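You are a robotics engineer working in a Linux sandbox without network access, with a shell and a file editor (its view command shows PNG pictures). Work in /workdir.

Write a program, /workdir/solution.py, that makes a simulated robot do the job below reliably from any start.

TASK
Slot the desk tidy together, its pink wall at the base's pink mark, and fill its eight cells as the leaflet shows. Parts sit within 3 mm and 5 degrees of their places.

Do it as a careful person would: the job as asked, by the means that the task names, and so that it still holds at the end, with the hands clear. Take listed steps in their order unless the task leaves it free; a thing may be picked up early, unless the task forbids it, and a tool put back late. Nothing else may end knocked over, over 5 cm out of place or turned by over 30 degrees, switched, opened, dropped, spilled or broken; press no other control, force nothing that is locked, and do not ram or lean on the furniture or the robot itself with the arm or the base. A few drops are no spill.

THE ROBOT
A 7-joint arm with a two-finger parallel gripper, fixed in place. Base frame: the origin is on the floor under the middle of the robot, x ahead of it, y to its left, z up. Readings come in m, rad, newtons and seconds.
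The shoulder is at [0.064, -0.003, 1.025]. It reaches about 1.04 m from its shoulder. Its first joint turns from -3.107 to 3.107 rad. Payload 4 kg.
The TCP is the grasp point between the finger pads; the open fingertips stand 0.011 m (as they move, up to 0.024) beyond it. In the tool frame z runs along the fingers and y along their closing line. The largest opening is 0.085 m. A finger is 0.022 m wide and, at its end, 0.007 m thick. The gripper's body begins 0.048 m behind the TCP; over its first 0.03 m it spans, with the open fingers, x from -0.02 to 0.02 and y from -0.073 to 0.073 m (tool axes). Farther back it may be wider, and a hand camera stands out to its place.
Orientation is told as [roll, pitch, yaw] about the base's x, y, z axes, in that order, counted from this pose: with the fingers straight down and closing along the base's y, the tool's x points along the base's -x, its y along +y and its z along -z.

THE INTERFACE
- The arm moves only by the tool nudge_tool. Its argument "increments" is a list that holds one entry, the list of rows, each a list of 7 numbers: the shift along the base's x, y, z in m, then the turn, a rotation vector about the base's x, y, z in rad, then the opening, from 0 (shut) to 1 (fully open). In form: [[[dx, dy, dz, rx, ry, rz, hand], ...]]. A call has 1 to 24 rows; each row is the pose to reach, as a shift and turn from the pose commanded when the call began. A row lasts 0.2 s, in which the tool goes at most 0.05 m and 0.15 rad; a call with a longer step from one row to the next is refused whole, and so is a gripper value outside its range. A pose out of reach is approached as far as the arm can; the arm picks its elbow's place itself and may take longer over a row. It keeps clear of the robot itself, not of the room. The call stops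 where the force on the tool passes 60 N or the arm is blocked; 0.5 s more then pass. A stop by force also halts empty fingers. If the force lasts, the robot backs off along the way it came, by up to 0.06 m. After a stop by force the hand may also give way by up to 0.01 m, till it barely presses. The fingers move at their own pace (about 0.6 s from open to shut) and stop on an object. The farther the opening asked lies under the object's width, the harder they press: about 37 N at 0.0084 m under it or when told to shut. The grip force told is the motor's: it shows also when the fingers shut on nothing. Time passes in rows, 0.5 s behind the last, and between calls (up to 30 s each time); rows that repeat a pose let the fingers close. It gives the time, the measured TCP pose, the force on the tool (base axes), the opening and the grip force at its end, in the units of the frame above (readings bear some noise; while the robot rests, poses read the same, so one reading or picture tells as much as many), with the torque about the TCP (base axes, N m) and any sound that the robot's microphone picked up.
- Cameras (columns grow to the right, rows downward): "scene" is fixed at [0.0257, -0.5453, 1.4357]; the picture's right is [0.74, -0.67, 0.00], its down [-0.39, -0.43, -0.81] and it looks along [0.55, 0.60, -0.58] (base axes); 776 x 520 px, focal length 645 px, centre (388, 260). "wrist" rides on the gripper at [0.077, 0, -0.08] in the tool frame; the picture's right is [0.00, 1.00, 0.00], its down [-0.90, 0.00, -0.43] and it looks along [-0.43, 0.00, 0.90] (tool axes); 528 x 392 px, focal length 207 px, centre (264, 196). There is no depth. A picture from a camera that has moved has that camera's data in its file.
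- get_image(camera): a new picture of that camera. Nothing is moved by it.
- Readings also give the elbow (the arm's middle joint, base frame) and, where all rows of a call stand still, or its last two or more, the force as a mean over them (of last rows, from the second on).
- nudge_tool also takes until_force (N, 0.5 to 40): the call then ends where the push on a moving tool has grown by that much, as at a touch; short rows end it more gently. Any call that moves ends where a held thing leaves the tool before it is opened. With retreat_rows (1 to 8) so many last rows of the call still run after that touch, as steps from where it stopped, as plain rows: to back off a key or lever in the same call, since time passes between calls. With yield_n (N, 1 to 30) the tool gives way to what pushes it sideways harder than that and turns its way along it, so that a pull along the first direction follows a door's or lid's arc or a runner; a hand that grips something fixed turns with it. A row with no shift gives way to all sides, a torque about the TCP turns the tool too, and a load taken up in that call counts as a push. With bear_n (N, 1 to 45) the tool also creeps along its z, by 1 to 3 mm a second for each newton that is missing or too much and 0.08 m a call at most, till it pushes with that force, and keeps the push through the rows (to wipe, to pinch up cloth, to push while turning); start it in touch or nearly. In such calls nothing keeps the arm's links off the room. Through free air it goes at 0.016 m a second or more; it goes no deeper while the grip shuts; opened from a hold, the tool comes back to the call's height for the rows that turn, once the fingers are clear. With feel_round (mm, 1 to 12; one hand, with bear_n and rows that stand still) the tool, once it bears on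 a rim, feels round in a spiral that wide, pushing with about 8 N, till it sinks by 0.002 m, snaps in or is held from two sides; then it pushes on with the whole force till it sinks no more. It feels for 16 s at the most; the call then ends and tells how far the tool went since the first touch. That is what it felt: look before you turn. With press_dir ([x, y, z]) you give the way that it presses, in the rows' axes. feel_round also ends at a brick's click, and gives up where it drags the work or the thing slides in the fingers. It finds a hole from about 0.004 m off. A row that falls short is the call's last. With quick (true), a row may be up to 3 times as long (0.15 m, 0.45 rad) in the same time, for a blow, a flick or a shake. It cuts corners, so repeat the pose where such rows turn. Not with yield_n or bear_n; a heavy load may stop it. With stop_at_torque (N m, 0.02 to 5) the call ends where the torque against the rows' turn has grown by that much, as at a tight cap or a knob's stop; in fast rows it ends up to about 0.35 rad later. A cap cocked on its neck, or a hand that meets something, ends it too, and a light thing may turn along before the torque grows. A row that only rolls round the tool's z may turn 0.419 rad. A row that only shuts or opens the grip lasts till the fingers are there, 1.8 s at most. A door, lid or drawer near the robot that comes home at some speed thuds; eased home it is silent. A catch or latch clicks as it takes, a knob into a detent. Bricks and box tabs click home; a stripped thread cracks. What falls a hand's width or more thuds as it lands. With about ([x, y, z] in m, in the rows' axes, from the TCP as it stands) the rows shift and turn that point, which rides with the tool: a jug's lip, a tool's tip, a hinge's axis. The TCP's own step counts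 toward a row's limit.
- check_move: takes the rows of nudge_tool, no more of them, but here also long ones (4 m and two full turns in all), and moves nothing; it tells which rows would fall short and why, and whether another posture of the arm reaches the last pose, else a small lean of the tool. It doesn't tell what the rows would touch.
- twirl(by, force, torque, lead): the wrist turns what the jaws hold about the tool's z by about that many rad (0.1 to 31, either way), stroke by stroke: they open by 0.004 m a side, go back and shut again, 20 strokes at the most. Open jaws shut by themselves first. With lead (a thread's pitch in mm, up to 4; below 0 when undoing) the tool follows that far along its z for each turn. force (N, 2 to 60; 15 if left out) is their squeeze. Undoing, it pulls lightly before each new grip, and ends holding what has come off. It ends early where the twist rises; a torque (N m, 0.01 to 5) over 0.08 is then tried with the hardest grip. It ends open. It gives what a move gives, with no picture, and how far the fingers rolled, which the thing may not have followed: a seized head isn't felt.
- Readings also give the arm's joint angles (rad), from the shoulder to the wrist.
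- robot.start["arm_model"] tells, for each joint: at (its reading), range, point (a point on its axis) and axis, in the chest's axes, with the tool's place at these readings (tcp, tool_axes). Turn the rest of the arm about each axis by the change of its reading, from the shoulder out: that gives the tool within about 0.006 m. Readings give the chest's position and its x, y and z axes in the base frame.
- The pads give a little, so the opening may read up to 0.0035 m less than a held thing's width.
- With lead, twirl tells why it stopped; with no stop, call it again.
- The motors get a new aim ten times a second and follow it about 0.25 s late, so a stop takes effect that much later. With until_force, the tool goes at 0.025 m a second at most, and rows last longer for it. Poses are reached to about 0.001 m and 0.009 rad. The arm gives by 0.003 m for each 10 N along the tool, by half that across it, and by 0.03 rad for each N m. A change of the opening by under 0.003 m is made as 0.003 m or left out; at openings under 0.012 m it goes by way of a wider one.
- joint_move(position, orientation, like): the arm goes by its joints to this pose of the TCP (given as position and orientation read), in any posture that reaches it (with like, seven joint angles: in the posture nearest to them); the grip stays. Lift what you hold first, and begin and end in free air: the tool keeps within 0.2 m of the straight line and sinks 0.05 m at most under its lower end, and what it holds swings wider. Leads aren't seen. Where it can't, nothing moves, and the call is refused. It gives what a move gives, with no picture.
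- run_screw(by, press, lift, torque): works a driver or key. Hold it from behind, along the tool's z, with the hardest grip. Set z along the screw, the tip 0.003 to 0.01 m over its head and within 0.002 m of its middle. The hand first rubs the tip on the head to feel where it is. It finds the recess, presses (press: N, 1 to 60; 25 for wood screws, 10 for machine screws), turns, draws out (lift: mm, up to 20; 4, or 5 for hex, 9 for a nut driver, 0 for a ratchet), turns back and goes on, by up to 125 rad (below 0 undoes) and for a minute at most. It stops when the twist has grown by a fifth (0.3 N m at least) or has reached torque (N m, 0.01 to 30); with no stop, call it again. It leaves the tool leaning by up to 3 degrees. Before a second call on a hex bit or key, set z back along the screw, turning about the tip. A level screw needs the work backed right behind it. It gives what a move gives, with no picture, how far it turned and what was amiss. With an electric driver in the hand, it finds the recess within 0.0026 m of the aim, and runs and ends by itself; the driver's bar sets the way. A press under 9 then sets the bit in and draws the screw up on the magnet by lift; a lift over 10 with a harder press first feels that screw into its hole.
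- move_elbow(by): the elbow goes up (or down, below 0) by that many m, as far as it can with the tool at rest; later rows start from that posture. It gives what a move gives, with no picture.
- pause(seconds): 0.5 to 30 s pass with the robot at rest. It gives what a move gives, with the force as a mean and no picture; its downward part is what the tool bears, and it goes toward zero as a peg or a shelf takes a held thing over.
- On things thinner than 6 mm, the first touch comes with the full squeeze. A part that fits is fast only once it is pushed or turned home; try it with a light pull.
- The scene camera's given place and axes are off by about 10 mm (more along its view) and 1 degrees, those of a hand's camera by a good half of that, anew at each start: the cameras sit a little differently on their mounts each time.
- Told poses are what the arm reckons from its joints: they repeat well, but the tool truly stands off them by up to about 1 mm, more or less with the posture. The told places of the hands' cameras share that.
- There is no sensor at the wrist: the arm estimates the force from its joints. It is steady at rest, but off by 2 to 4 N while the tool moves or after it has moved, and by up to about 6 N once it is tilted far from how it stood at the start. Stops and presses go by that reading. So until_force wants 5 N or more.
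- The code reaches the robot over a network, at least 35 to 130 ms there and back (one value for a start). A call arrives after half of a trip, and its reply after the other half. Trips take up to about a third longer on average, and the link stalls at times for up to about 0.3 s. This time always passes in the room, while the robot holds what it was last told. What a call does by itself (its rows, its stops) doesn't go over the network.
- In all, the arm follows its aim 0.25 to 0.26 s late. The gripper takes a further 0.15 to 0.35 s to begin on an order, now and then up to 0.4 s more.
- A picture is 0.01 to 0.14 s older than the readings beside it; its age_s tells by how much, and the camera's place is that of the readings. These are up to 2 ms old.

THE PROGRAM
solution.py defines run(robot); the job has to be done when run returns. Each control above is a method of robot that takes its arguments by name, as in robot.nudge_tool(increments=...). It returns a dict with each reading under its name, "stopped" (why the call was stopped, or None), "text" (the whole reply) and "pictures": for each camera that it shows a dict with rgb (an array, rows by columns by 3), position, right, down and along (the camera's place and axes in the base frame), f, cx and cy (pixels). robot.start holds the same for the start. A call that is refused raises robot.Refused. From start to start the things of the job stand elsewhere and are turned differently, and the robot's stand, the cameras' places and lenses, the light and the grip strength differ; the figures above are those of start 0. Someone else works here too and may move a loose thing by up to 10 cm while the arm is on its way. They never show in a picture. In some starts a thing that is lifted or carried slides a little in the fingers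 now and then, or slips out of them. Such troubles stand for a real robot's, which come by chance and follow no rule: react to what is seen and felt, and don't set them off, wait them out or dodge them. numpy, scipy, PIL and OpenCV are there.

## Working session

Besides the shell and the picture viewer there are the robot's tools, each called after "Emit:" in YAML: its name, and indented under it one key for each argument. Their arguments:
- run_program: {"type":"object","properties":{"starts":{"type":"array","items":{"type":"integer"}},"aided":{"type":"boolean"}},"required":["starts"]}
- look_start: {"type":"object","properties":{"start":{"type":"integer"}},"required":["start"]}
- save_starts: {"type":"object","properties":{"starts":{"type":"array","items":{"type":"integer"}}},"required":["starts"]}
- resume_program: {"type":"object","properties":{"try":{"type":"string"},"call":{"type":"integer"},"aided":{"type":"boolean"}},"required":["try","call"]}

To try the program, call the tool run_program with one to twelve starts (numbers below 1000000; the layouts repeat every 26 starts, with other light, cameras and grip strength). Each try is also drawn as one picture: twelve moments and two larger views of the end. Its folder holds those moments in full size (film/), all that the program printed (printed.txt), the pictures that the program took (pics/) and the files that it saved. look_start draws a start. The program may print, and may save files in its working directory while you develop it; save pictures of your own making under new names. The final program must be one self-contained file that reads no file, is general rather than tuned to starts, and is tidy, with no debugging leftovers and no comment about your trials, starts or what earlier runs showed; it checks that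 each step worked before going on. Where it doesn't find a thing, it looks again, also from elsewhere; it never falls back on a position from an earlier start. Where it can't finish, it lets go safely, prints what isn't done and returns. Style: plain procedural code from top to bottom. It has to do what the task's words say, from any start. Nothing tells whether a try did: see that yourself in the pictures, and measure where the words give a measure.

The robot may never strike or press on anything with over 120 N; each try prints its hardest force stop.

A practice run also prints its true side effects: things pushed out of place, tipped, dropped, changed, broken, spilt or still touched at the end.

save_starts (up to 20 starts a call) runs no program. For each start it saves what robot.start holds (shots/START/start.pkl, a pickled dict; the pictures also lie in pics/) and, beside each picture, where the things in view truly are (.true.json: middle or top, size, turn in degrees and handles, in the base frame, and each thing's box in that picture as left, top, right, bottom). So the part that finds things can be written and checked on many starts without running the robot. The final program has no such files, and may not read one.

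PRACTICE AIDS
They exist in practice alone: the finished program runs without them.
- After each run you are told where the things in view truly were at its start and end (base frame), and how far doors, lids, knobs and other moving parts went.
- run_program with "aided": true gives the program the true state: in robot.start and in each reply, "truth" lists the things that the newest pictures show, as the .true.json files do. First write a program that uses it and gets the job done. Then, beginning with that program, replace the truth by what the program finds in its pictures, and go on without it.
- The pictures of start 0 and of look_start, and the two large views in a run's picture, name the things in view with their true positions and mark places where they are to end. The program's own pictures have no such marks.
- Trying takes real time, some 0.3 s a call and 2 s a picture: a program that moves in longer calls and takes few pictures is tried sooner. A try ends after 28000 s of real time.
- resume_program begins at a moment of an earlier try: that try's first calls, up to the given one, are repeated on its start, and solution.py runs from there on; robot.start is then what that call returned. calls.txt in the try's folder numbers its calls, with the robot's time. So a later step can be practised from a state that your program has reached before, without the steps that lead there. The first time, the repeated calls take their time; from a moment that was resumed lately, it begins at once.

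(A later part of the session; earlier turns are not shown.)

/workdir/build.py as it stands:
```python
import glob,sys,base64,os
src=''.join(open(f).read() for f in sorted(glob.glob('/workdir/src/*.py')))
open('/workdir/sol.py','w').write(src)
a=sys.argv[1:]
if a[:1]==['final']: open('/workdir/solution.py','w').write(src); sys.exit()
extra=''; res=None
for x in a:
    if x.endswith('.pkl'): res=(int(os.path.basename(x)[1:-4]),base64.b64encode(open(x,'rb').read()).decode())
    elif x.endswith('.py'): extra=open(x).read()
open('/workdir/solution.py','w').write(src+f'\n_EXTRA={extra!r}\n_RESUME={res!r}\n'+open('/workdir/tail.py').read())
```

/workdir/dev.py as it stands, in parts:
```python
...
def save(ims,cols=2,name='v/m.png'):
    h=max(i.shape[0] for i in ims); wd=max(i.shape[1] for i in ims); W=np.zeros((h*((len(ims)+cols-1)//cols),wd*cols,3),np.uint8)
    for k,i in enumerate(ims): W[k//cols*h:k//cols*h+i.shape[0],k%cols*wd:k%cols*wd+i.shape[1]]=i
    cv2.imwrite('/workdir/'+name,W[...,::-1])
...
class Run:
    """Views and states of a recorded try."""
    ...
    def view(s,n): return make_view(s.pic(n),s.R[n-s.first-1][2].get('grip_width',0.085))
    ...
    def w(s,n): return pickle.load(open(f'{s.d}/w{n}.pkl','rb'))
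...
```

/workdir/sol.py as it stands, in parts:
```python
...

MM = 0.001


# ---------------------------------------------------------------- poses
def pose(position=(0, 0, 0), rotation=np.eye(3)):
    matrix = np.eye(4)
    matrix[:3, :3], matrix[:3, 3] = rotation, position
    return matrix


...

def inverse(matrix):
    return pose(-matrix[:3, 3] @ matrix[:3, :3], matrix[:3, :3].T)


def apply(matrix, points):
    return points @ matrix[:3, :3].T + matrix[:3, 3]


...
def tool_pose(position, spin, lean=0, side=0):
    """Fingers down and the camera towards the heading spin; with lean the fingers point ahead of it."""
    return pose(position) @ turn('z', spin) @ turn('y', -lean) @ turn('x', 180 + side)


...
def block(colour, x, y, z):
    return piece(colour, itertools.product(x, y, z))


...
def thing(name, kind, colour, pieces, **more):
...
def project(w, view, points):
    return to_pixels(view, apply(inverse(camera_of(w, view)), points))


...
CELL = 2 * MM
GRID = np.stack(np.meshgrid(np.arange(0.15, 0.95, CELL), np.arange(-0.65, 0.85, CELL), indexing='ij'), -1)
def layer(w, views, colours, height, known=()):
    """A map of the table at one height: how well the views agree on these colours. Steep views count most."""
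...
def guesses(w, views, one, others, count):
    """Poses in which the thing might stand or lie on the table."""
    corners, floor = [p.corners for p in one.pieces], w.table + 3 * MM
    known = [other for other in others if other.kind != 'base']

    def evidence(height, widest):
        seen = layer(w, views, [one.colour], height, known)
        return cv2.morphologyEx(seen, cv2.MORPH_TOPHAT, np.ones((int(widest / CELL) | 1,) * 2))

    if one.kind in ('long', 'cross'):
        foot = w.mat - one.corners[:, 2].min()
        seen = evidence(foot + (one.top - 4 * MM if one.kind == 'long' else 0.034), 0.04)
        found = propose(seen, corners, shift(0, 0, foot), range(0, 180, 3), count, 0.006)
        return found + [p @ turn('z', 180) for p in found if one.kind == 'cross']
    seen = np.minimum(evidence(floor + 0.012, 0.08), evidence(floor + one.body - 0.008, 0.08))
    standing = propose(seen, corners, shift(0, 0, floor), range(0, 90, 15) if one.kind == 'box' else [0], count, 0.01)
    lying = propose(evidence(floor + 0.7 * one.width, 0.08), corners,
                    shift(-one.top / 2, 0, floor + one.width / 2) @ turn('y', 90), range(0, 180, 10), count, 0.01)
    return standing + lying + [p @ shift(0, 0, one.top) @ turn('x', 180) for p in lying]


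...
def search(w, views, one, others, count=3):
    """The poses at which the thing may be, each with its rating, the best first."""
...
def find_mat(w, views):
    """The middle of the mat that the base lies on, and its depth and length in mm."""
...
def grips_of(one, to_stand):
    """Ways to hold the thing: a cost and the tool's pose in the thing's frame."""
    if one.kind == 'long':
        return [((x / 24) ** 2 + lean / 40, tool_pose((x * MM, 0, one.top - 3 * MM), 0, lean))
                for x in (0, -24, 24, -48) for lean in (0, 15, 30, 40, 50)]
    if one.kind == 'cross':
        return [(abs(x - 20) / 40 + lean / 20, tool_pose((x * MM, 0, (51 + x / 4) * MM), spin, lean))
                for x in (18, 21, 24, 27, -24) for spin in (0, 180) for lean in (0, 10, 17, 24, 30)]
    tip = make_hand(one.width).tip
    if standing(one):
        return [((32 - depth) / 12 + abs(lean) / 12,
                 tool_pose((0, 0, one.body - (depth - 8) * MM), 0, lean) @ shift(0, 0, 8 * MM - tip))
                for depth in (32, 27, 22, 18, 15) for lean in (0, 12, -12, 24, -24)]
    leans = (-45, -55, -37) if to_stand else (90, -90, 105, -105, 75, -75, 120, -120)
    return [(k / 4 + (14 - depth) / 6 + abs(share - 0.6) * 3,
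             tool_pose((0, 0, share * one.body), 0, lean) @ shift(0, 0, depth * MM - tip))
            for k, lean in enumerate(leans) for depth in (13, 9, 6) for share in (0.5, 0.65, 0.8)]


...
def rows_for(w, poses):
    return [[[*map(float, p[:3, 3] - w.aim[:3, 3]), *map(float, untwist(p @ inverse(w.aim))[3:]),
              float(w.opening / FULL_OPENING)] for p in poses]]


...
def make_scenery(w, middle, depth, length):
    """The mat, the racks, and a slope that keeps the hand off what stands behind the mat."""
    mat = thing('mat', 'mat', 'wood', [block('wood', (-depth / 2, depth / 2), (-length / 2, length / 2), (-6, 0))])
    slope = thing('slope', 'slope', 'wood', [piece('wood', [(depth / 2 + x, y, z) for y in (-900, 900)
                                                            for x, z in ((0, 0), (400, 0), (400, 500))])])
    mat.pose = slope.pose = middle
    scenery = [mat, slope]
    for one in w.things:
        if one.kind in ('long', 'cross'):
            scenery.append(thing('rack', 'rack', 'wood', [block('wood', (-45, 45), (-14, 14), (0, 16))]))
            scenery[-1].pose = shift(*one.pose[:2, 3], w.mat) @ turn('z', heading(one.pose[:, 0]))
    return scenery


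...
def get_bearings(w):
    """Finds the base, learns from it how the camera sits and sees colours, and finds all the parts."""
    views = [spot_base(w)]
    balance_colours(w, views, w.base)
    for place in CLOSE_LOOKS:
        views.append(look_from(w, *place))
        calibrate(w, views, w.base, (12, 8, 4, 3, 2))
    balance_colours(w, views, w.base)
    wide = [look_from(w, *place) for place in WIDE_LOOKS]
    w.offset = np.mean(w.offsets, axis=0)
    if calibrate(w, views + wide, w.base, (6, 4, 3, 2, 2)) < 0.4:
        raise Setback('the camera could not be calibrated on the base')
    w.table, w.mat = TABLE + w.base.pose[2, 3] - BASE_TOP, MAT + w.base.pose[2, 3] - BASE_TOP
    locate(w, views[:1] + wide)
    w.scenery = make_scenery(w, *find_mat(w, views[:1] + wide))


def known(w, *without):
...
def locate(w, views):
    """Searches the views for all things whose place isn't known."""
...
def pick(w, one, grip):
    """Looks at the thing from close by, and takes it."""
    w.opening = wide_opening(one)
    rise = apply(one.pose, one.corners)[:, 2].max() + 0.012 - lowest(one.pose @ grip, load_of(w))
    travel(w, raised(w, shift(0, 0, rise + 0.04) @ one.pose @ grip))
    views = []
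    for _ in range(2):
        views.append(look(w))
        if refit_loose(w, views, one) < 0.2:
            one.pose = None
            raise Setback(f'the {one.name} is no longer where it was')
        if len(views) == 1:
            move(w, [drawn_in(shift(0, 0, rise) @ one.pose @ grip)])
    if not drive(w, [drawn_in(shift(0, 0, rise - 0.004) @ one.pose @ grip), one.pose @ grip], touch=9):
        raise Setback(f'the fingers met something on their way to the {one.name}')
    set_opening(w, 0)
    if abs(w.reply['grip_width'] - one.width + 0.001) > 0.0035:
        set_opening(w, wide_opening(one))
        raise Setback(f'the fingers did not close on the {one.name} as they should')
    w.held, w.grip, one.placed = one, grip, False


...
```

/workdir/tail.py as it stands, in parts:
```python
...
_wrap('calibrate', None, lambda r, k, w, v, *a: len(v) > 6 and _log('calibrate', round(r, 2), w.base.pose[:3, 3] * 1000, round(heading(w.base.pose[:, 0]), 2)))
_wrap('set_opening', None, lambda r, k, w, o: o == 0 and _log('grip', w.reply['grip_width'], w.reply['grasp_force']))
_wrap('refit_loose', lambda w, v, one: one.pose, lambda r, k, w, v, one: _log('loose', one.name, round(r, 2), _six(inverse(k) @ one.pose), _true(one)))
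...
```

View /workdir/v/m.png

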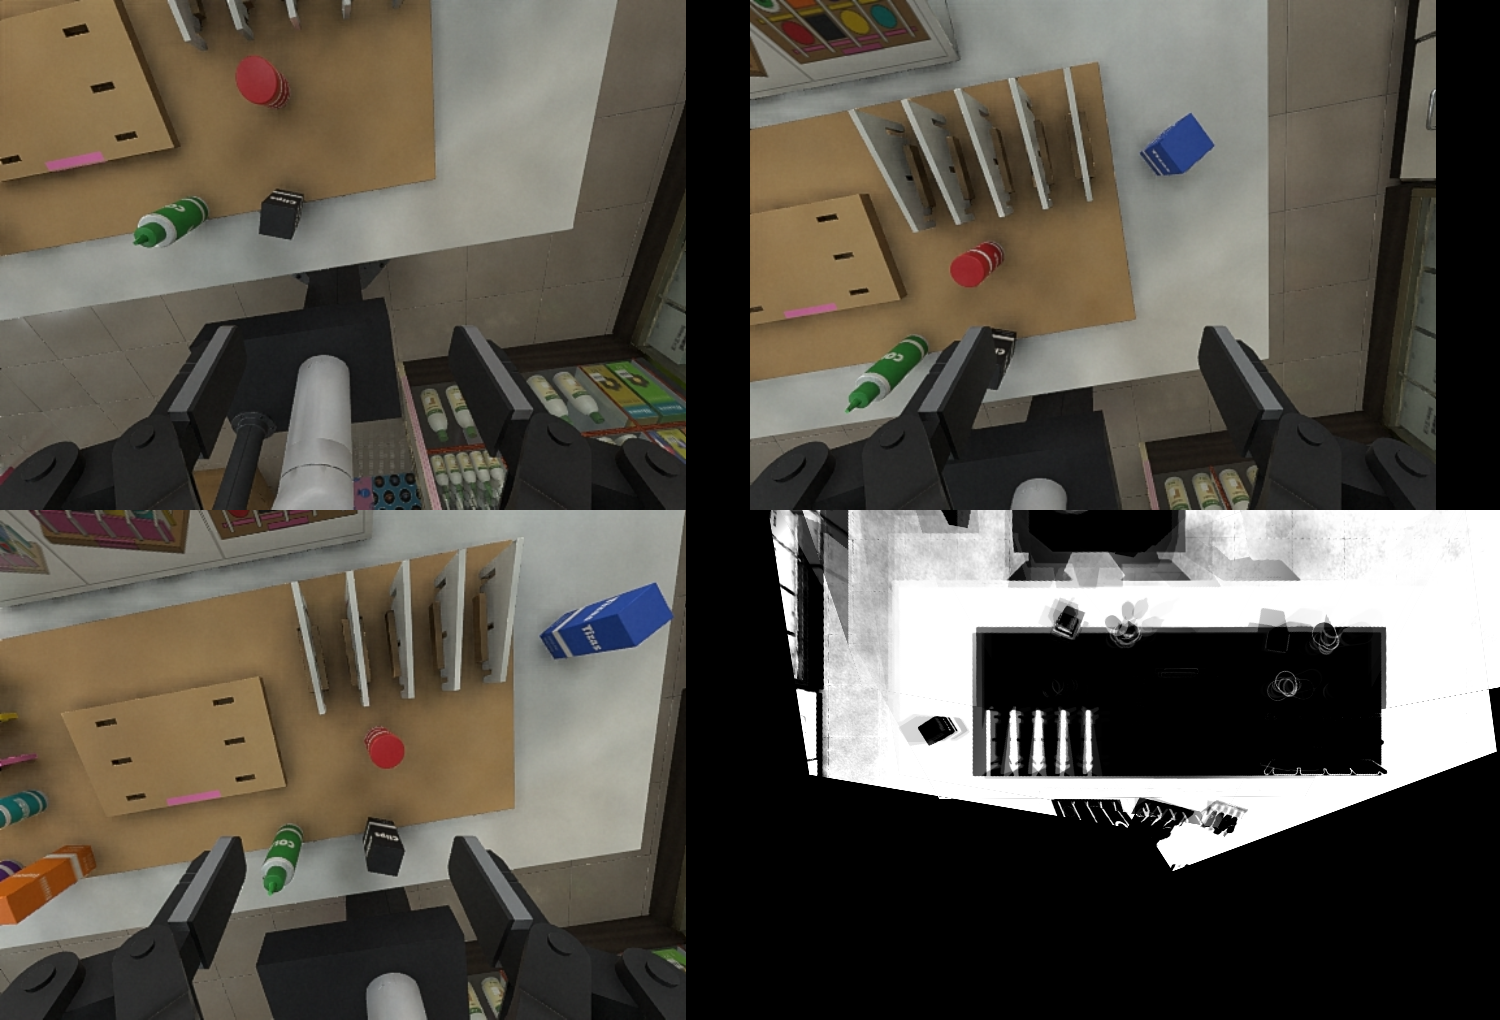

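```bash
cd /workdir; python - <<'E'
import re
def sub(f,a,b,n=1):
    s=open('src/'+f).read(); assert s.count(a)>=1,(f,a); open('src/'+f,'w').write(s.replace(a,b) if n==0 else s.replace(a,b,n))
open('ed.py','w').write('''def sub(f,a,b,n=1):
    import glob
    f=glob.glob('/workdir/src/'+f+'*')[0] if len(f)==1 else '/workdir/'+f
    s=open(f).read(); assert s.count(a)>=1,(f,a); assert n!=1 or s.count(a)==1,('many',a); open(f,'w').write(s.replace(a,b))
def func(f,name,new):
    """replace a whole top-level function"""
    import glob,re
    f=glob.glob('/workdir/src/'+f+'*')[0]; s=open(f).read()
    m=re.search(r'^def '+name+r'\\(.*?(?=\\n\\n\\n|\\n?\\Z)',s,re.S|re.M); assert m,name
    new=new.strip('\\n')
    open(f,'w').write(s[:m.start()]+new+s[m.end():] if new else s[:m.start()-3]+s[m.end():])
''')
E
python - <<'E'
import sys; sys.path.insert(0,'/workdir')
from ed import *
func('d','set_opening','''
def set_opening(w, opening, expected=None):
    """Moves the fingers and waits for them. Tells whether they came to the expected width."""
    w.opening = opening
    for _ in range(3):
        w.reply = w.robot.nudge_tool(increments=rows_for(w, [w.aim] * 2))
        if abs(w.reply['grip_width'] - (expected or opening)) < 0.002:
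            return True
    return False
''')
sub('f','''    set_opening(w, 0)
    if abs(w.reply['grip_width'] - one.width + 0.001) > 0.0035:
''','''    if not set_opening(w, 0, one.width - 0.0005):
''')
sub('b','''        seen = layer(w, views, [one.colour], height, known)
        return cv2.morphologyEx(seen, cv2.MORPH_TOPHAT, np.ones((int(widest / CELL) | 1,) * 2))
''','''        seen = layer(w, views, [one.colour], height, known)
        return near_mat * cv2.morphologyEx(seen, cv2.MORPH_TOPHAT, np.ones((int(widest / CELL) | 1,) * 2))
''')
sub('b','''    known = [other for other in others if other.kind != 'base']
''','''    known, mat = [other for other in others if other.kind != 'base'], w.scenery[0]
    margin = 0.01 if one.kind in ('long', 'cross') else 0.25
    near_mat = (np.abs(GRID - mat.pose[:2, 3]) < mat.corners.max(0)[:2] + margin).all(2).astype(np.float32)
''')
sub('e','''    locate(w, views[:1] + wide)
''','''    w.scenery = make_scenery(w, *find_mat(w, views[:1] + wide))
    locate(w, views[:1] + wide)
''')
sub('e',"if one.kind in ('long', 'cross'):\n            scenery","if one.kind in ('long', 'cross') and one.pose is not None:\n            scenery")
sub('tail.py',"lambda r, k, w, o: o == 0 and","lambda r, k, w, o, *a: o == 0 and")
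E
python build.py
```

```text
(no output)
```

Emit:
run_program:
  starts: [3]
  aided: true

```text
start 3: the program ran to its end; ended at 386 s after 255 calls; force stops 0; side effects: tidy chalk is still touched; tidy chalk does not stay where it was left; picture: runs/015_start3/film.png
truly, at the start (base frame, m): long pink wall middle [0.56, 0.495, 0.77], turned -90.0 degrees; long yellow wall middle [0.61, 0.495, 0.776], turned -90.0 degrees; long teal wall middle [0.66, 0.495, 0.782], turned -90.0 degrees; white cross wall middle [0.61, 0.025, 0.779], turned -90.0 degrees; white cross wall middle [0.61, -0.025, 0.779], turned -90.0 degrees; white cross wall middle [0.61, -0.075, 0.779], turned -90.0 degrees; white cross wall middle [0.61, -0.125, 0.779], turned -90.0 degrees; white cross wall middle [0.61, -0.175, 0.779], turned -90.0 degrees; green glue bottle middle [0.391, 0.104, 0.803], turned -89.0 degrees; orange crayon box middle [0.411, 0.404, 0.796], turned 171.0 degrees; purple glitter tube middle [0.408, 0.507, 0.796], turned 29.0 degrees; blue chalk box middle [0.587, -0.268, 0.787], turned -148.0 degrees; red poster paint pot middle [0.503, -0.036, 0.782], turned -38.0 degrees; black clip box middle [0.376, -0.018, 0.782], turned -22.0 degrees; yellow poster paint pot middle [0.511, 0.5, 0.782], turned -47.0 degrees; teal glue stick middle [0.502, 0.425, 0.787], turned 172.0 degrees
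truly, at the end (base frame, m): long pink wall middle [0.56, 0.495, 0.77], turned -90.0 degrees; long yellow wall middle [0.536, 0.248, 0.783], turned -88.0 degrees; long teal wall middle [0.584, 0.25, 0.789], turned -88.0 degrees; white cross wall middle [0.536, 0.248, 0.794], turned -88.0 degrees; white cross wall middle [0.533, 0.344, 0.794], turned -88.0 degrees; white cross wall middle [0.54, 0.152, 0.795], turned -88.0 degrees; white cross wall middle [0.534, 0.296, 0.794], turned -88.0 degrees; white cross wall middle [0.538, 0.201, 0.794], turned -88.0 degrees; green glue bottle middle [0.556, 0.319, 0.818], turned -93.0 degrees; orange crayon box middle [0.558, 0.27, 0.811], turned -178.0 degrees; purple glitter tube middle [0.558, 0.228, 0.812], turned 46.0 degrees; blue chalk box middle [0.558, 0.169, 0.857], turned -1.0 degrees; red poster paint pot middle [0.503, -0.036, 0.782], turned -38.0 degrees; black clip box middle [0.376, -0.018, 0.782], turned -22.0 degrees; yellow poster paint pot middle [0.511, 0.5, 0.782], turned -47.0 degrees; teal glue stick middle [0.502, 0.425, 0.787], turned 172.0 degrees
the fingers did not close on the pink wall as they should
the fingers did not close on the pink wall as they should
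the fingers did not close on the pink wall as they should
the fingers did not close on the pink wall as they should
the fingers did not close on the pink wall as they should
the fingers did not close on the pink wall as they should
the arm stopped short
CRASH ^^^^^^^^^^^^^^^^^^^^^^^^
  File "solution.py", line 1096, in line_up
    move(w, [drawn_in(w.base.pose @ goal @ w.grip)])
    ~~~~^^^^^^^^^^^^^^^^^^^^^^^^^^^^^^^^^^^^^^^^^^^^
  File "solution.py", line 905, in move
    raise Setback('the arm stopped short')
<run_path>.Setback: the arm stopped short
```

```bash
cd /workdir; grep -v -e located -e search runs/015_start3/log.txt | cut -c1-170 | tail -n +30 | head -150
```

```text
  61  tidy 0.81 [-1.2  0.5  0.  -0.2]
  61  misfit yellow wall 0.5 0.6 err[-0.2  0.3  0.8] tilt 0.6/0 yaw 90.4/-90.0
  61 == ADVANCE pink wall t 112.8 cpu 22
  61  pick pink wall at [559.5 495.5 755. ] grip [-24.   0.  37.] lean 15 spin 90
  63   loose pink wall 0.8 [-0.1 -0.3 -0.  -0.  -0.  -0.1] err[-0.2  0.3  0.4] tilt 0.2/0 yaw 90.0/-90.0
  65   loose pink wall 0.91 [ 0.3  0.3  0.1  0.1 -0.1  0.1] err[-0.5  0.6  0.5] tilt 0.2/0 yaw 90.0/-90.0
  66   drive True touch 9 miss [ 0.  -0.5  0.2] [-0.2 -0.1  0.1] F [0.1 0.9 0.8] w 0.026
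  69   grip 0.0227 39.6
  70   SETBACK the fingers did not close on the pink wall as they should
  70 == ADVANCE pink wall t 124.6 cpu 22
  70  pick pink wall at [559.5 495.6 755. ] grip [-24.   0.  37.] lean 15 spin 90
  72   loose pink wall 0.83 [-0.3 -0.1 -0.  -0.1  0.   0. ] err[-0.4  0.2  0.5] tilt 0.2/0 yaw 90.1/-90.0
  74   loose pink wall 0.87 [ 0.1 -0.   0.1  0.1 -0.  -0. ] err[-0.4  0.4  0.6] tilt 0.2/0 yaw 90.0/-90.0
  75   drive True touch 9 miss [0.1 0.1 0. ] [-0.  -0.2 -0. ] F [ 0.  -0.2  1. ] w 0.0265
  78   grip 0.0227 39.6
  79   SETBACK the fingers did not close on the pink wall as they should
  79 == ADVANCE pink wall t 135.1 cpu 22
  79  pick pink wall at [559.7 495.4 755.1] grip [-24.   0.  37.] lean 15 spin 90
  81   loose pink wall 0.86 [-0.3  0.3 -0.  -0.   0.   0. ] err[-0.6  0.1  0.5] tilt 0.2/0 yaw 90.0/-90.0
  83   loose pink wall 0.91 [ 0.3 -0.   0.  -0.   0.  -0. ] err[-0.6  0.4  0.6] tilt 0.2/0 yaw 90.0/-90.0
  84   drive True touch 9 miss [-0.1  0.3 -0.1] [-0.1 -0.1 -0. ] F [-0.2  0.4 -0.1] w 0.026
  87   grip 0.0227 39.9
  88   SETBACK the fingers did not close on the pink wall as they should
  88 == ADVANCE pink wall t 145.6 cpu 22
  88  pick pink wall at [559.4 495.4 755.1] grip [-24.   0.  37.] lean 15 spin 90
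  90   loose pink wall 0.87 [-0.2  0.2 -0.  -0.  -0.   0. ] err[-0.8  0.2  0.6] tilt 0.2/0 yaw 90.1/-90.0
  92   loose pink wall 0.86 [ 0.2 -0.2  0.1  0.1  0.  -0. ] err[-0.6  0.3  0.6] tilt 0.1/0 yaw 90.0/-90.0
  93   drive True touch 9 miss [-0.2  0.2 -0.2] [-0.  -0.1 -0. ] F [-0.4  0.6  1.2] w 0.0265
  96   grip 0.0227 40.1
  97   SETBACK the fingers did not close on the pink wall as they should
  97 == ADVANCE pink wall t 156.0 cpu 22
  97  pick pink wall at [559.4 495.4 755.1] grip [-24.   0.  37.] lean 15 spin 90
  99   loose pink wall 0.82 [ 0.2  0.  -0.  -0.   0.   0. ] err[-0.6  0.6  0.6] tilt 0.2/0 yaw 90.1/-90.0
 101   loose pink wall 0.9 [-0.1  0.1 -0.   0.   0.1  0. ] err[-0.7  0.5  0.6] tilt 0.1/0 yaw 90.1/-90.0
 102   drive True touch 9 miss [-0.3  0.2 -0.6] [-0.  0. -0.] F [ 0.2 -0.1  1.5] w 0.0265
 105   grip 0.022 40.3
 106   SETBACK the fingers did not close on the pink wall as they should
 106 == ADVANCE pink wall t 166.4 cpu 22
 106  pick pink wall at [559.3 495.5 755.1] grip [-24.   0.  37.] lean 15 spin 90
 108   loose pink wall 0.88 [-0.6  0.2 -0.  -0.   0.  -0.1] err[-1.  -0.1  0.6] tilt 0.1/0 yaw 90.0/-90.0
 110   loose pink wall 0.86 [ 0.5 -0.2  0.   0.1  0.   0. ] err[-0.7  0.4  0.6] tilt 0.1/0 yaw 90.1/-90.0
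 111   drive True touch 9 miss [-0.  -0.2  0. ] [-0.2  0.  -0.1] F [0.1 0.  1.4] w 0.0255
 114   grip 0.0227 39.7
 115   SETBACK the fingers did not close on the pink wall as they should
 115 == ADVANCE cross wall 1 t 177.0 cpu 23
 115  pick cross wall 1 at [609.7  25.3 746.7] grip [21.   0.  56.2] lean 0 spin 0
 117   loose cross wall 1 0.8 [-0.3  0.4 -0.  -0.  -0.  -0.1] err[-0.6  0.8  1.1] tilt 0.1/0 yaw -0.0/-90.0
 119   loose cross wall 1 0.75 [ 0.5 -0.5  0.  -0.1 -0.1 -0. ] err[-0.1  0.3  1.2] tilt 0.2/0 yaw -0.1/-90.0
 120   drive True touch 9 miss [-0.6  0.   0.1] [-0.1  0.1 -0. ] F [-0.9  1.2  0.8] w 0.0265
 121   grip 0.006 38.8
 123  held 0.59 [ 0.3  0.  -0.4  0.  -0.1 -0. ] err[-0.6  0.9  0.2] tilt 0.2/0 yaw 0.4/-90.0
 123  tidy 0.92 [-0.3  0.1 -0.  -0.1]
 125  held 0.59 [-0.3 -0.  -0.  -0.   0.4  0. ] err[-0.9  0.6  0.3] tilt 0.6/0 yaw -0.0/-90.0
 125  tidy 0.86 [-0.5 -0.2 -0.   0. ]
 127  drive True touch 10 miss [0.8 0.1 2.3] [ 0.  -0.2 -0.2] F [-0.5  1.2  5.5] w 0.006
 131  tidy 0.86 [ 0.5 -0.  -0.  -0. ]
 131  misfit cross wall 1 0.6 0.1 err[-0.3 -0.   0.7] tilt 0.1/0 yaw 0.3/-90.0
 131 == ADVANCE cross wall 2 t 199.9 cpu 23
 131  pick cross wall 2 at [609.7 -24.5 746.8] grip [21.   0.  56.2] lean 0 spin 0
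 133   loose cross wall 2 0.84 [-0.1  0.2 -0.  -0.1  0.  -0.1] err[-0.5  0.7  1.3] tilt 0.1/0 yaw 0.1/-90.0
 135   loose cross wall 2 0.85 [-0.2 -0.3 -0.   0.   0.   0.1] err[-0.6  0.4  1.3] tilt 0.1/0 yaw 0.1/-90.0
 136   drive True touch 9 miss [-0.2  0.2 -0.5] [-0.1  0.   0.2] F [-0.6 -0.8  0.9] w 0.0265
 137   grip 0.006 38.4
 139  held 0.71 [-0.3 -0.   0.1 -0.   0.5  0. ] err[-0.6  0.   0.5] tilt 0.7/0 yaw 0.3/-90.0
 139  tidy 0.87 [-0.1  0.2 -0.  -0. ]
 141  held 0.72 [-0.1 -0.   0.  -0.   0.3 -0. ] err[-1.1  0.2  0.2] tilt 0.3/1 yaw 0.4/-90.0
 141  tidy 0.81 [-0.   0.  -0.   0.1]
 143  drive True touch 10 miss [0.5 0.1 2.3] [-0.2 -0.5 -0.2] F [-0.9 -0.2  5.9] w 0.006
 147  tidy 0.85 [-0.2  0.4 -0.  -0.2]
 147  misfit cross wall 2 0.4 0.3 err[-1.   0.8  0.7] tilt 0.3/0 yaw 0.2/-90.0
 147 == ADVANCE cross wall 3 t 223.1 cpu 23
 147  pick cross wall 3 at [609.6 -74.4 746.8] grip [21.   0.  56.2] lean 0 spin 0
 149   loose cross wall 3 0.84 [ 0.1 -0.1 -0.   0.  -0.   0.1] err[-0.3  0.5  1.2] tilt 0.1/0 yaw 0.0/-90.0
 151   loose cross wall 3 0.86 [ 0.2  0.4 -0.   0.1 -0.  -0. ] err[-0.2  0.8  1.2] tilt 0.1/0 yaw 0.0/-90.0
 152   drive True touch 9 miss [ 0.4  0.1 -0.1] [-0.   0.  -0.1] F [-0.6  0.5  1.1] w 0.0255
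 153   grip 0.006 38.2
 155  held 0.56 [-1.  -0.   0.3 -0.   0.8 -0. ] err[-0.9 -0.   1.3] tilt 0.9/0 yaw -0.3/-90.0
 155  tidy 0.74 [ 0.1 -0.5 -0.  -0. ]
 157  held 0.59 [-0.1 -0.  -0.6 -0.  -0.4  0. ] err[-0.8  0.4  0.4] tilt 0.3/1 yaw -0.3/-90.0
 157  tidy 0.75 [-0.2  0.4 -0.  -0.1]
 159  drive True touch 10 miss [-0.1 -0.2  2.1] [ 0.2 -0.4  0.2] F [-1.3  1.1  5.6] w 0.006
 163  tidy 0.78 [-0.1  0.1 -0.   0.1]
 163  misfit cross wall 3 0.1 0.3 err[-0.9  0.1  0.4] tilt 0.0/0 yaw -0.2/-90.0
 163 == ADVANCE cross wall 4 t 246.6 cpu 24
 163  pick cross wall 4 at [ 609.6 -124.2  746.5] grip [21.   0.  56.2] lean 0 spin 0
 165   loose cross wall 4 0.75 [ 0.2 -0.3 -0.   0.  -0.  -0.1] err[-0.2  0.5  1. ] tilt 0.0/0 yaw -0.0/-90.0
 167   loose cross wall 4 0.86 [ 0.   0.3 -0.   0.1 -0.   0.1] err[-0.2  0.8  1. ] tilt 0.1/0 yaw 0.1/-90.0
 168   drive True touch 9 miss [-0.6  0.1 -0.4] [-0.1 -0.2 -0. ] F [-1.8  0.2  0.4] w 0.0255
 169   grip 0.006 38.2
 171  held 0.72 [-1.  -0.   0.2 -0.   0.7  0. ] err[-0.2  0.2  0.5] tilt 0.8/0 yaw 0.1/-90.0
 171  tidy 0.76 [ 0.1 -0.2 -0.  -0. ]
 173  held 0.72 [-0.  -0.   0.1 -0.   0.1 -0. ] err[ 0.1 -0.1  0.6] tilt 0.3/1 yaw 0.1/-90.0
 173  tidy 0.74 [-0.3 -0.2  0.1  0.2]
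 175  drive True touch 10 miss [0.9 0.2 2.6] [ 0.  -0.2  0.2] F [0.  0.6 6.2] w 0.006
 179  tidy 0.77 [-0.1  0.4 -0.  -0. ]
 179  misfit cross wall 4 0.7 0.3 err[-0.3  0.1  1. ] tilt 0.3/0 yaw 0.2/-90.0
 179 == ADVANCE cross wall 5 t 270.2 cpu 24
 179  pick cross wall 5 at [ 609.8 -174.4  746.6] grip [21.   0.  56.2] lean 0 spin 0
 181   loose cross wall 5 0.83 [-0.   0.2 -0.   0.  -0.   0.1] err[-0.2  0.9  1.1] tilt 0.1/0 yaw -0.0/-90.0
 183   loose cross wall 5 0.86 [ 0.  -0.1 -0.   0.  -0.1  0. ] err[-0.3  0.8  1.1] tilt 0.1/0 yaw -0.0/-90.0
 184   drive True touch 9 miss [-0.1  0.3 -0.2] [-0.  -0.   0.1] F [-1.7 -1.3  0.7] w 0.0255
 185   grip 0.006 37.7
 187  held 0.73 [-0.3 -0.  -0.2 -0.   0.2  0. ] err[-0.6  0.4  0.2] tilt 0.4/0 yaw 0.3/-90.0
 187  tidy 0.78 [-0.  -0.3 -0.  -0. ]
 189  held 0.73 [-0.1 -0.   0.1 -0.   0.4  0. ] err[-0.4  0.8  0.8] tilt 0.8/0 yaw 0.3/-90.0
 189  tidy 0.74 [ 0.2  0.3  0.  -0.1]
 191  drive True touch 10 miss [0.7 0.1 2.2] [-0.1 -0.3  0.1] F [-0.7 -1.3  5.2] w 0.006
 195  tidy 0.71 [ 0.1 -0.4 -0.   0.1]
 195  misfit cross wall 5 0.5 0.1 err[-0.7 -0.3  0.4] tilt 0.1/0 yaw 0.1/-90.0
 195 == ADVANCE green bottle t 295.0 cpu 25
 195  pick green bottle at [390.6 104.2 745.4] grip [ 0.   0.  90.2] lean 0 spin 17
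 197   loose green bottle 0.39 [-0.   0.1  0.1  0.   0.  -0.1] err[-0.4  0.3  0.1] tilt 0.1/0 yaw 17.2/-89.0
 199   loose green bottle 0.44 [ 0.2  0.1  0.3  0.   0.  -0.4] err[-0.1  0.5  0.3] tilt 0.2/0 yaw 16.8/-89.0
 200   drive True touch 9 miss [-0.   0.1 -0.2] [-0.   0.  -0.3] F [-0.3  0.5  0.1] w 0.0565
 201   grip 0.0355 39.8
 203  held 0.62 [ 1.   0.   0.2  0.  -0.6 -0. ] err[ 0.3  0.3 -0. ] tilt 0.8/1 yaw 10.2/-96.0
 203  tidy 0.77 [-0.2  0.1 -0.  -0. ]
 205  held 0.63 [-0.   0.1 -0.3  0.  -0.1 -0. ] err[ 0.1 -0.3 -0.8] tilt 0.0/1 yaw 10.1/-96.0
 205  tidy 0.77 [ 0.3 -0.1 -0.   0. ]
 207  drive True touch 7 miss [ 0.5 -0.1  0.7] [-0.1  0.1  0. ] F [-1.2 -0.9  1.3] w 0.0355
 211  tidy 0.79 [-0.1  0.2 -0.   0. ]
 211  misfit green bottle 0.7 1.1 err[0.9 0.5 0.4] tilt 1.1/0 yaw 10.2/-96.0
 211 == ADVANCE orange box t 318.4 cpu 27
 211  pick orange box at [410.  404.1 745.4] grip [ 0.   0.  91.2] lean 0 spin 82
 213   loose orange box 0.5 [-5.6  0.  -0.2 -0.3  3.3 -1.8] err[-1.3 -2.5 -0.9] tilt 3.5/0 yaw 80.7/171.0
 215   loose orange box 0.83 [ 4.8 -0.5 -0.1 -0.1 -3.3  0.3] err[-0.6 -0.7 -1.2] tilt 0.2/0 yaw 80.9/171.0
 216   drive True touch 9 miss [-0.  -0.3 -0.3] [ 0.1 -0.1  0.1] F [-0.8  0.2  1.7] w 0.0565
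 217   grip 0.0352 40.2
 219  held 0.75 [ 1.3  0.1 -0.   0.  -1.1  0. ] err[-0.8 -0.2 -1.6] tilt 0.6/1 yaw 89.9/-180.0
 219  tidy 0.71 [-0.1  0.3 -0.  -0. ]
 221  held 0.76 [ 0.   0.  -0.1  0.  -0.2 -0. ] err[-0.4 -0.5 -1.3] tilt 0.5/2 yaw 90.2/-180.0
 221  tidy 0.71 [ 0.4 -0.4 -0.  -0.1]
 222  drive True touch None miss [-0.4  0.3 -0.1] [-0.2 -1.  -0.1] F [-1.3 -0.8 -0.7] w 0.0352
 223  drive True touch 7 miss [0.2 0.2 0.3] [-0.2 -0.9 -0.1] F [-1.2  0.5  2.3] w 0.0352
 227  tidy 0.75 [-0.   0.2 -0.   0.1]
 227  misfit orange box 1.9 0.4 err[ 0.2  0.3 -1. ] tilt 0.4/0 yaw 90.4/-180.0
 227 == ADVANCE purple tube t 342.1 cpu 27
 227  pick purple tube at [407.2 507.2 744.9] grip [ 0.   0.  91.2] lean 0 spin 57
 229   loose purple tube 0.49 [-0.9 -0.1 -0.3 -0.   0.  -0.1] err[-1.1 -0.5 -1.5] tilt 0.1/0 yaw 56.4/29.0
 231   loose purple tube 0.58 [ 0.1  0.  -0.2 -0.   0.1 -0.7] err[-1.  -0.4 -1.7] tilt 0.2/0 yaw 55.7/29.0
 232   drive True touch 9 miss [ 0.  -0.2 -0.2] [-0.3 -0.   0. ] F [-0.8  0.7 -0.4] w 0.0565
 233   grip 0.0352 39.6
 234  drive True touch None miss [ 0.1 -0.5 -0.1] [-5.3 -0.7  0. ] F [-1.7  1.5 -1.4] w 0.0352
 235  held 0.74 [ 1.5  0.2  1.3  0.1 -0.5  0. ] err[ 0.5  0.3 -0.4] tilt 5.1/5 yaw 60.2/33.0
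 235  tidy 0.77 [-0.1  0.4  0.   0. ]
 236  drive True touch None miss [ 0.5 -0.1 -0.2] [-1.5 -6.3  0.1] F [-1.7  0.2  0.7] w 0.0352
 237  held 0.76 [0.  0.1 0.1 0.  0.  0. ] err[ 0.1  0.3 -0. ] tilt 6.5/7 yaw 59.9/33.0
 237  tidy 0.71 [ 0.2 -0.1  0.  -0. ]
 238  drive True touch None miss [ 0.1 -0.1  0. ] [-3.2 -9.1  0.2] F [-1.4  0.5  1.1] w 0.0352
 239   STOP stopped in row 4: the force on the tool changed by as much as was asked; the commanded pose now lies on the row's line, as far along as the tool got
```

```bash
cd /workdir; grep -v -e located -e search runs/015_start3/log.txt | cut -c1-190 | awk '$1>=239' | head -24; python - <<'E'
from dev import *
r=Run(15)
for n in (26,32,44,50,62,116,122,196,202,212,218,228,230,232,234,236,238,239,244,246,250,252,254):
    x=r.R[n][2]; print(n,np.round(x['joint angles'],2).tolist(),x['position'],x['elbow'])
print(r.R[234][2]['text']); print(r.R[0][2]['arm_model'])
E
```

```text
 239   STOP stopped in row 4: the force on the tool changed by as much as was asked; the commanded pose now lies on the row's line, as far along as the tool got
 239  drive False touch 7 miss [ 0.4  0.3 60.8] [-3.2 -9.1  0.2] F [-2.2 -0.3  2.7] w 0.0352
 243  tidy 0.53 [ 0.4  0.3  0.  -0. ]
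 243  misfit purple tube 61.4 7.2 err[  0.9 -20.8  13.2] tilt 7.2/31 yaw 59.9/36.0
 243 == ADVANCE blue box t 363.8 cpu 28
 243  pick blue box at [ 587.3 -269.1  738.8] grip [-3.2  0.  98.8] lean 12 spin -58
 245   loose blue box 0.57 [-3.9  0.4  0.1  0.4  2.3  0.7] err[-0.7  1.5 -1.1] tilt 1.4/0 yaw -57.8/-148.0
 247   loose blue box 0.73 [ 0.8  0.1 -0.3  0.1 -0.8  0.1] err[-0.5  1.4 -1.4] tilt 0.6/0 yaw -57.6/-148.0
 248   drive True touch 9 miss [-0.2  0.2 -0.2] [ 0.2 -0.1  0.2] F [-1.1  1.1  0.7] w 0.0565
 249   grip 0.036 39.5
 251  drive True touch None miss [ 0.3 -3.5  1.3] [-0.2 17.   0.5] F [ 0.2 -4.9  2.9] w 0.036
 252  held 0.72 [ 1.1  0.  -0.1 -0.  -0.6 -0. ] err[-0.1 -0.4 -1.6] tilt 17.6/18 yaw 89.7/0.0
 252  tidy 0.01 [ 0.   1.3  0.  -0.2]
 253  drive True touch None miss [ 0.6 -2.9  3.3] [-0.6 25.3  0.1] F [ 0.  -6.2  9.6] w 0.036
 254  held 0.67 [-0.1 -0.   0.1 -0.   0.1 -0. ] err[-0.4  0.5 -2. ] tilt 25.2/25 yaw 89.7/0.0
 254  tidy 0.0 [-0.  -0.5  0.   0.3]
 255  drive False touch None miss [ 4.1 -9.2 12.7] [-1.4 40.  -0.1] F [ -0.2 -19.4  27.9] w 0.036 J [-0.4  0.8 -0.3  1.6 -0.8  1.   2.3]
 255  SETBACK the arm stopped short
 255 Traceback (most recent call last):
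  File "solution.py", line 1292, in run
    else: _run(_Rec(robot))
          ~~~~^^^^^^^^^^^^^
  File "solution.py", line 1211, in run
    work(w)
26 [0.47, 1.12, -0.18, 0.59, -0.31, 1.18, 1.12] [0.6589, 0.4952, 0.9022] [0.3991, 0.1661, 1.2099]
32 [-0.19, 0.68, -0.48, 1.85, -0.52, 0.38, 1.96] [0.5664, 0.2109, 0.8638] [0.3149, -0.056, 1.355]
44 [0.64, 1.1, -0.04, 0.51, -0.17, 1.37, 0.94] [0.6097, 0.4964, 0.9015] [0.366, 0.219, 1.2141]
50 [0.2, 0.53, -0.17, 1.96, -0.25, 0.32, 1.5] [0.5199, 0.2108, 0.8527] [0.2688, 0.038, 1.388]
62 [0.64, 0.91, -0.06, 0.94, -0.17, 1.13, 0.97] [0.5592, 0.4721, 0.9009] [0.3289, 0.1932, 1.2841]
116 [0.26, 0.75, 0.42, 1.26, -0.3, 1.18, 0.17] [0.631, 0.0254, 0.8994] [0.3418, 0.069, 1.3299]
122 [0.63, 0.7, 0.4, 1.43, -0.29, 1.08, -0.17] [0.553, 0.2108, 0.8875] [0.282, 0.1551, 1.346]
196 [0.53, 0.23, 0.28, 1.99, -0.08, 0.93, 0.08] [0.3908, 0.1041, 0.937] [0.146, 0.0439, 1.4338]
202 [0.66, 0.7, 0.28, 1.17, -0.18, 1.29, -0.22] [0.5555, 0.2823, 0.9514] [0.2769, 0.1621, 1.347]
212 [0.82, 0.64, -0.06, 1.36, 0.04, 1.15, 0.56] [0.4104, 0.4043, 0.9225] [0.236, 0.1801, 1.362]
218 [0.43, 0.64, -0.04, 1.26, 0.04, 1.24, 1.1] [0.5561, 0.2348, 0.9519] [0.291, 0.0991, 1.3631]
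228 [1.0, 0.82, 0.08, 1.0, -0.06, 1.31, 0.06] [0.407, 0.5073, 0.9212] [0.2321, 0.2569, 1.3099]
230 [1.0, 0.86, 0.07, 1.07, -0.06, 1.22, 0.06] [0.4071, 0.5063, 0.8809] [0.2371, 0.265, 1.3]
232 [1.0, 0.91, 0.07, 1.11, -0.06, 1.12, 0.04] [0.4071, 0.5065, 0.8353] [0.2429, 0.278, 1.2821]
234 [0.48, 0.56, 0.13, 1.4, 0.01, 1.13, 0.67] [0.5561, 0.1866, 0.9513] [0.2619, 0.1, 1.3801]
236 [0.48, 0.68, 0.13, 1.3, 0.01, 1.24, 0.66] [0.5561, 0.1868, 0.9195] [0.2969, 0.1191, 1.3509]
238 [0.52, 0.7, 0.15, 1.28, 0.05, 1.26, 0.63] [0.5557, 0.1867, 0.9144] [0.2991, 0.132, 1.345]
239 [0.52, 0.71, 0.15, 1.29, 0.05, 1.25, 0.62] [0.556, 0.1871, 0.909] [0.3009, 0.133, 1.3431]
244 [-0.04, 0.66, 0.66, 1.33, -0.31, 1.09, -0.35] [0.5851, -0.2654, 0.964] [0.319, -0.0159, 1.3559]
246 [-0.07, 0.77, 0.61, 1.44, -0.4, 0.9, -0.27] [0.585, -0.2651, 0.8718] [0.3532, -0.028, 1.3259]
250 [-0.09, 0.48, 0.14, 1.3, -0.35, 1.41, 0.95] [0.5656, -0.0004, 1.0388] [0.2529, -0.0221, 1.3981]Traceback (most recent call last):
  File "<stdin>", line 4, in <module>
KeyError: 'joint angles'
```

```bash
cd /workdir; python - <<'E'
from ed import *
sub('a',"""def inverse(matrix):
    return pose(-matrix[:3, 3] @ matrix[:3, :3], matrix[:3, :3].T)


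""","")
sub('a',"MM = 0.001\n","MM = 0.001\ninverse = np.linalg.inv\n")
E
cat >> dev.py <<'E'
def wire(w,v,things,sc=3,im=None,col=(0,255,0)):
    im=cv2.resize(np.clip(v.rgb*w.balance*1.2,0,255).astype(np.uint8),None,fx=sc,fy=sc,interpolation=cv2.INTER_CUBIC) if im is None else im
    for o in things:
        for p in o.pieces:
            for q in project(w,v,apply(o.pose,p.corners)): cv2.circle(im,tuple(np.round((q+.5)*sc-.5).astype(int).tolist()),2,col,-1)
    return im
def cut(im,c,sc,hw,hh=None):
    hh=hh or hw; im=np.pad(im,((hh*sc,)*2,(hw*sc,)*2,(0,0))); c=np.clip(np.array(c).astype(int),0,[527,391]); return im[c[1]*sc:(c[1]+2*hh)*sc,c[0]*sc:(c[0]+2*hw)*sc]
E
cat > q1.py <<'E'
from dev import *
r=Run(15); w=r.w(61); ims=[]
R=[]
for o in w.scenery[2:]:
    t=thing('rack','rack','wood',[block('wood',(-45,45),(-11.3,11.3),(0,22))]); t.pose=o.pose; R.append(t)
for n,k in ((63,1),(213,2),(181,5),(229,2)):
    v=r.view(n); ims.append(cut(wire(w,v,R,3),project(w,v,R[k].pose[:3,3]),3,110,80))
save(ims)
E
python q1.py
```

```text
(no output)
```

View /workdir/v/m.png

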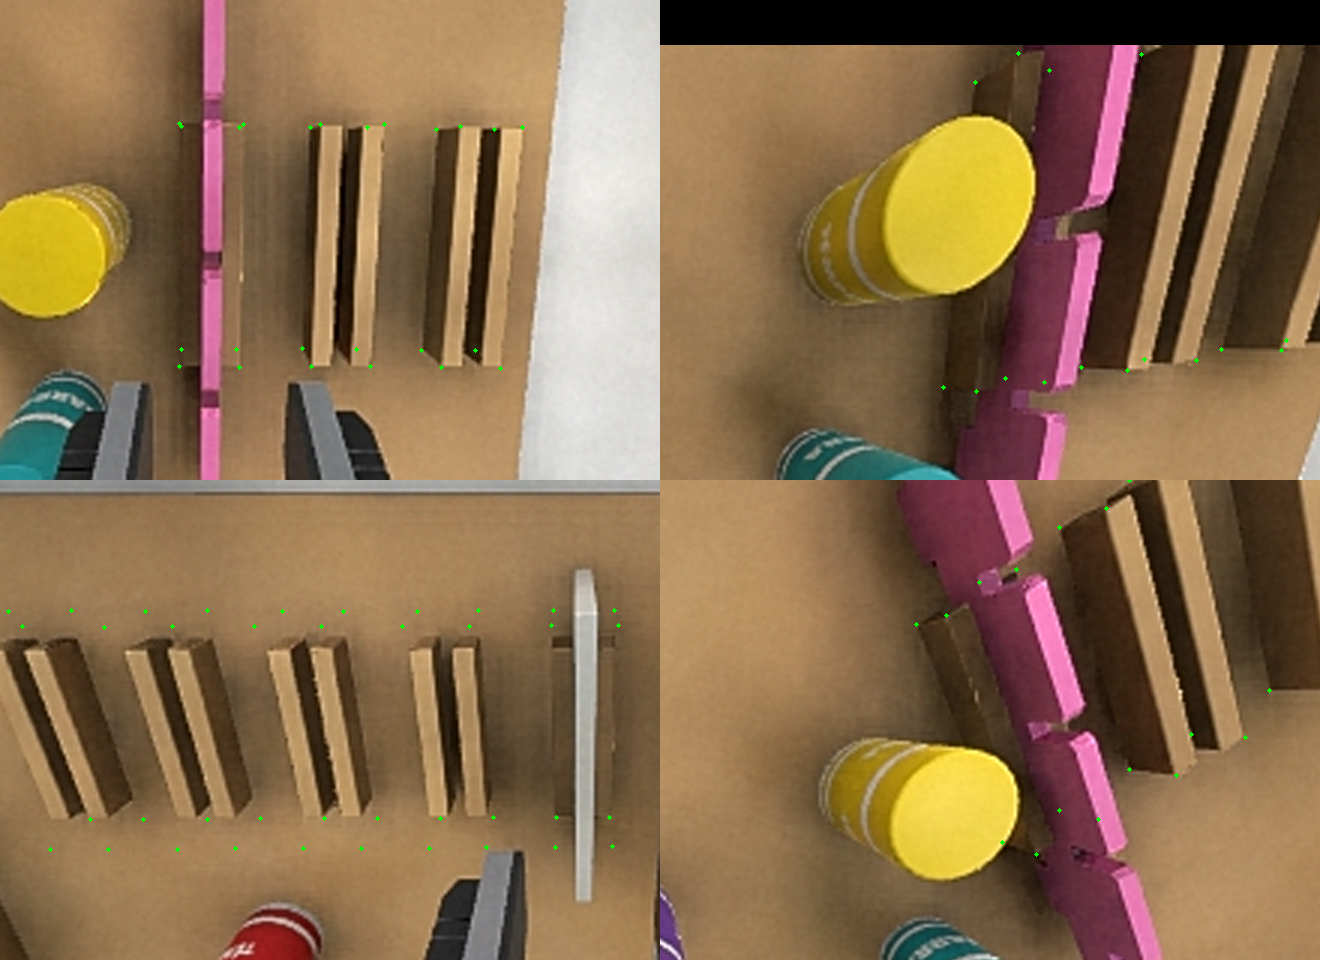

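```bash
cd /workdir; python - <<'E'
from ed import *
sub('c',"""        return [((x / 24) ** 2 + lean / 40, tool_pose((x * MM, 0, one.top - 3 * MM), 0, lean))
                for x in (0, -24, 24, -48) for lean in (0, 15, 30, 40, 50)]
""","""        return [((x / 24) ** 2 + lean / 40 + (27 - depth) / 12,
                 tool_pose((x * MM, 0, one.top + (24.5 - depth - lean / 20) * MM), 0, lean))
                for x in (0, -24, 24, -48) for lean in (0, 15, 30, 40, 50) for depth in (27, 19)]
""")
sub('e',"block('wood', (-45, 45), (-14, 14), (0, 16))","block('wood', (-45, 45), (-11.5, 11.5), (0, 22))")
E
python build.py
```

```text
(no output)
```

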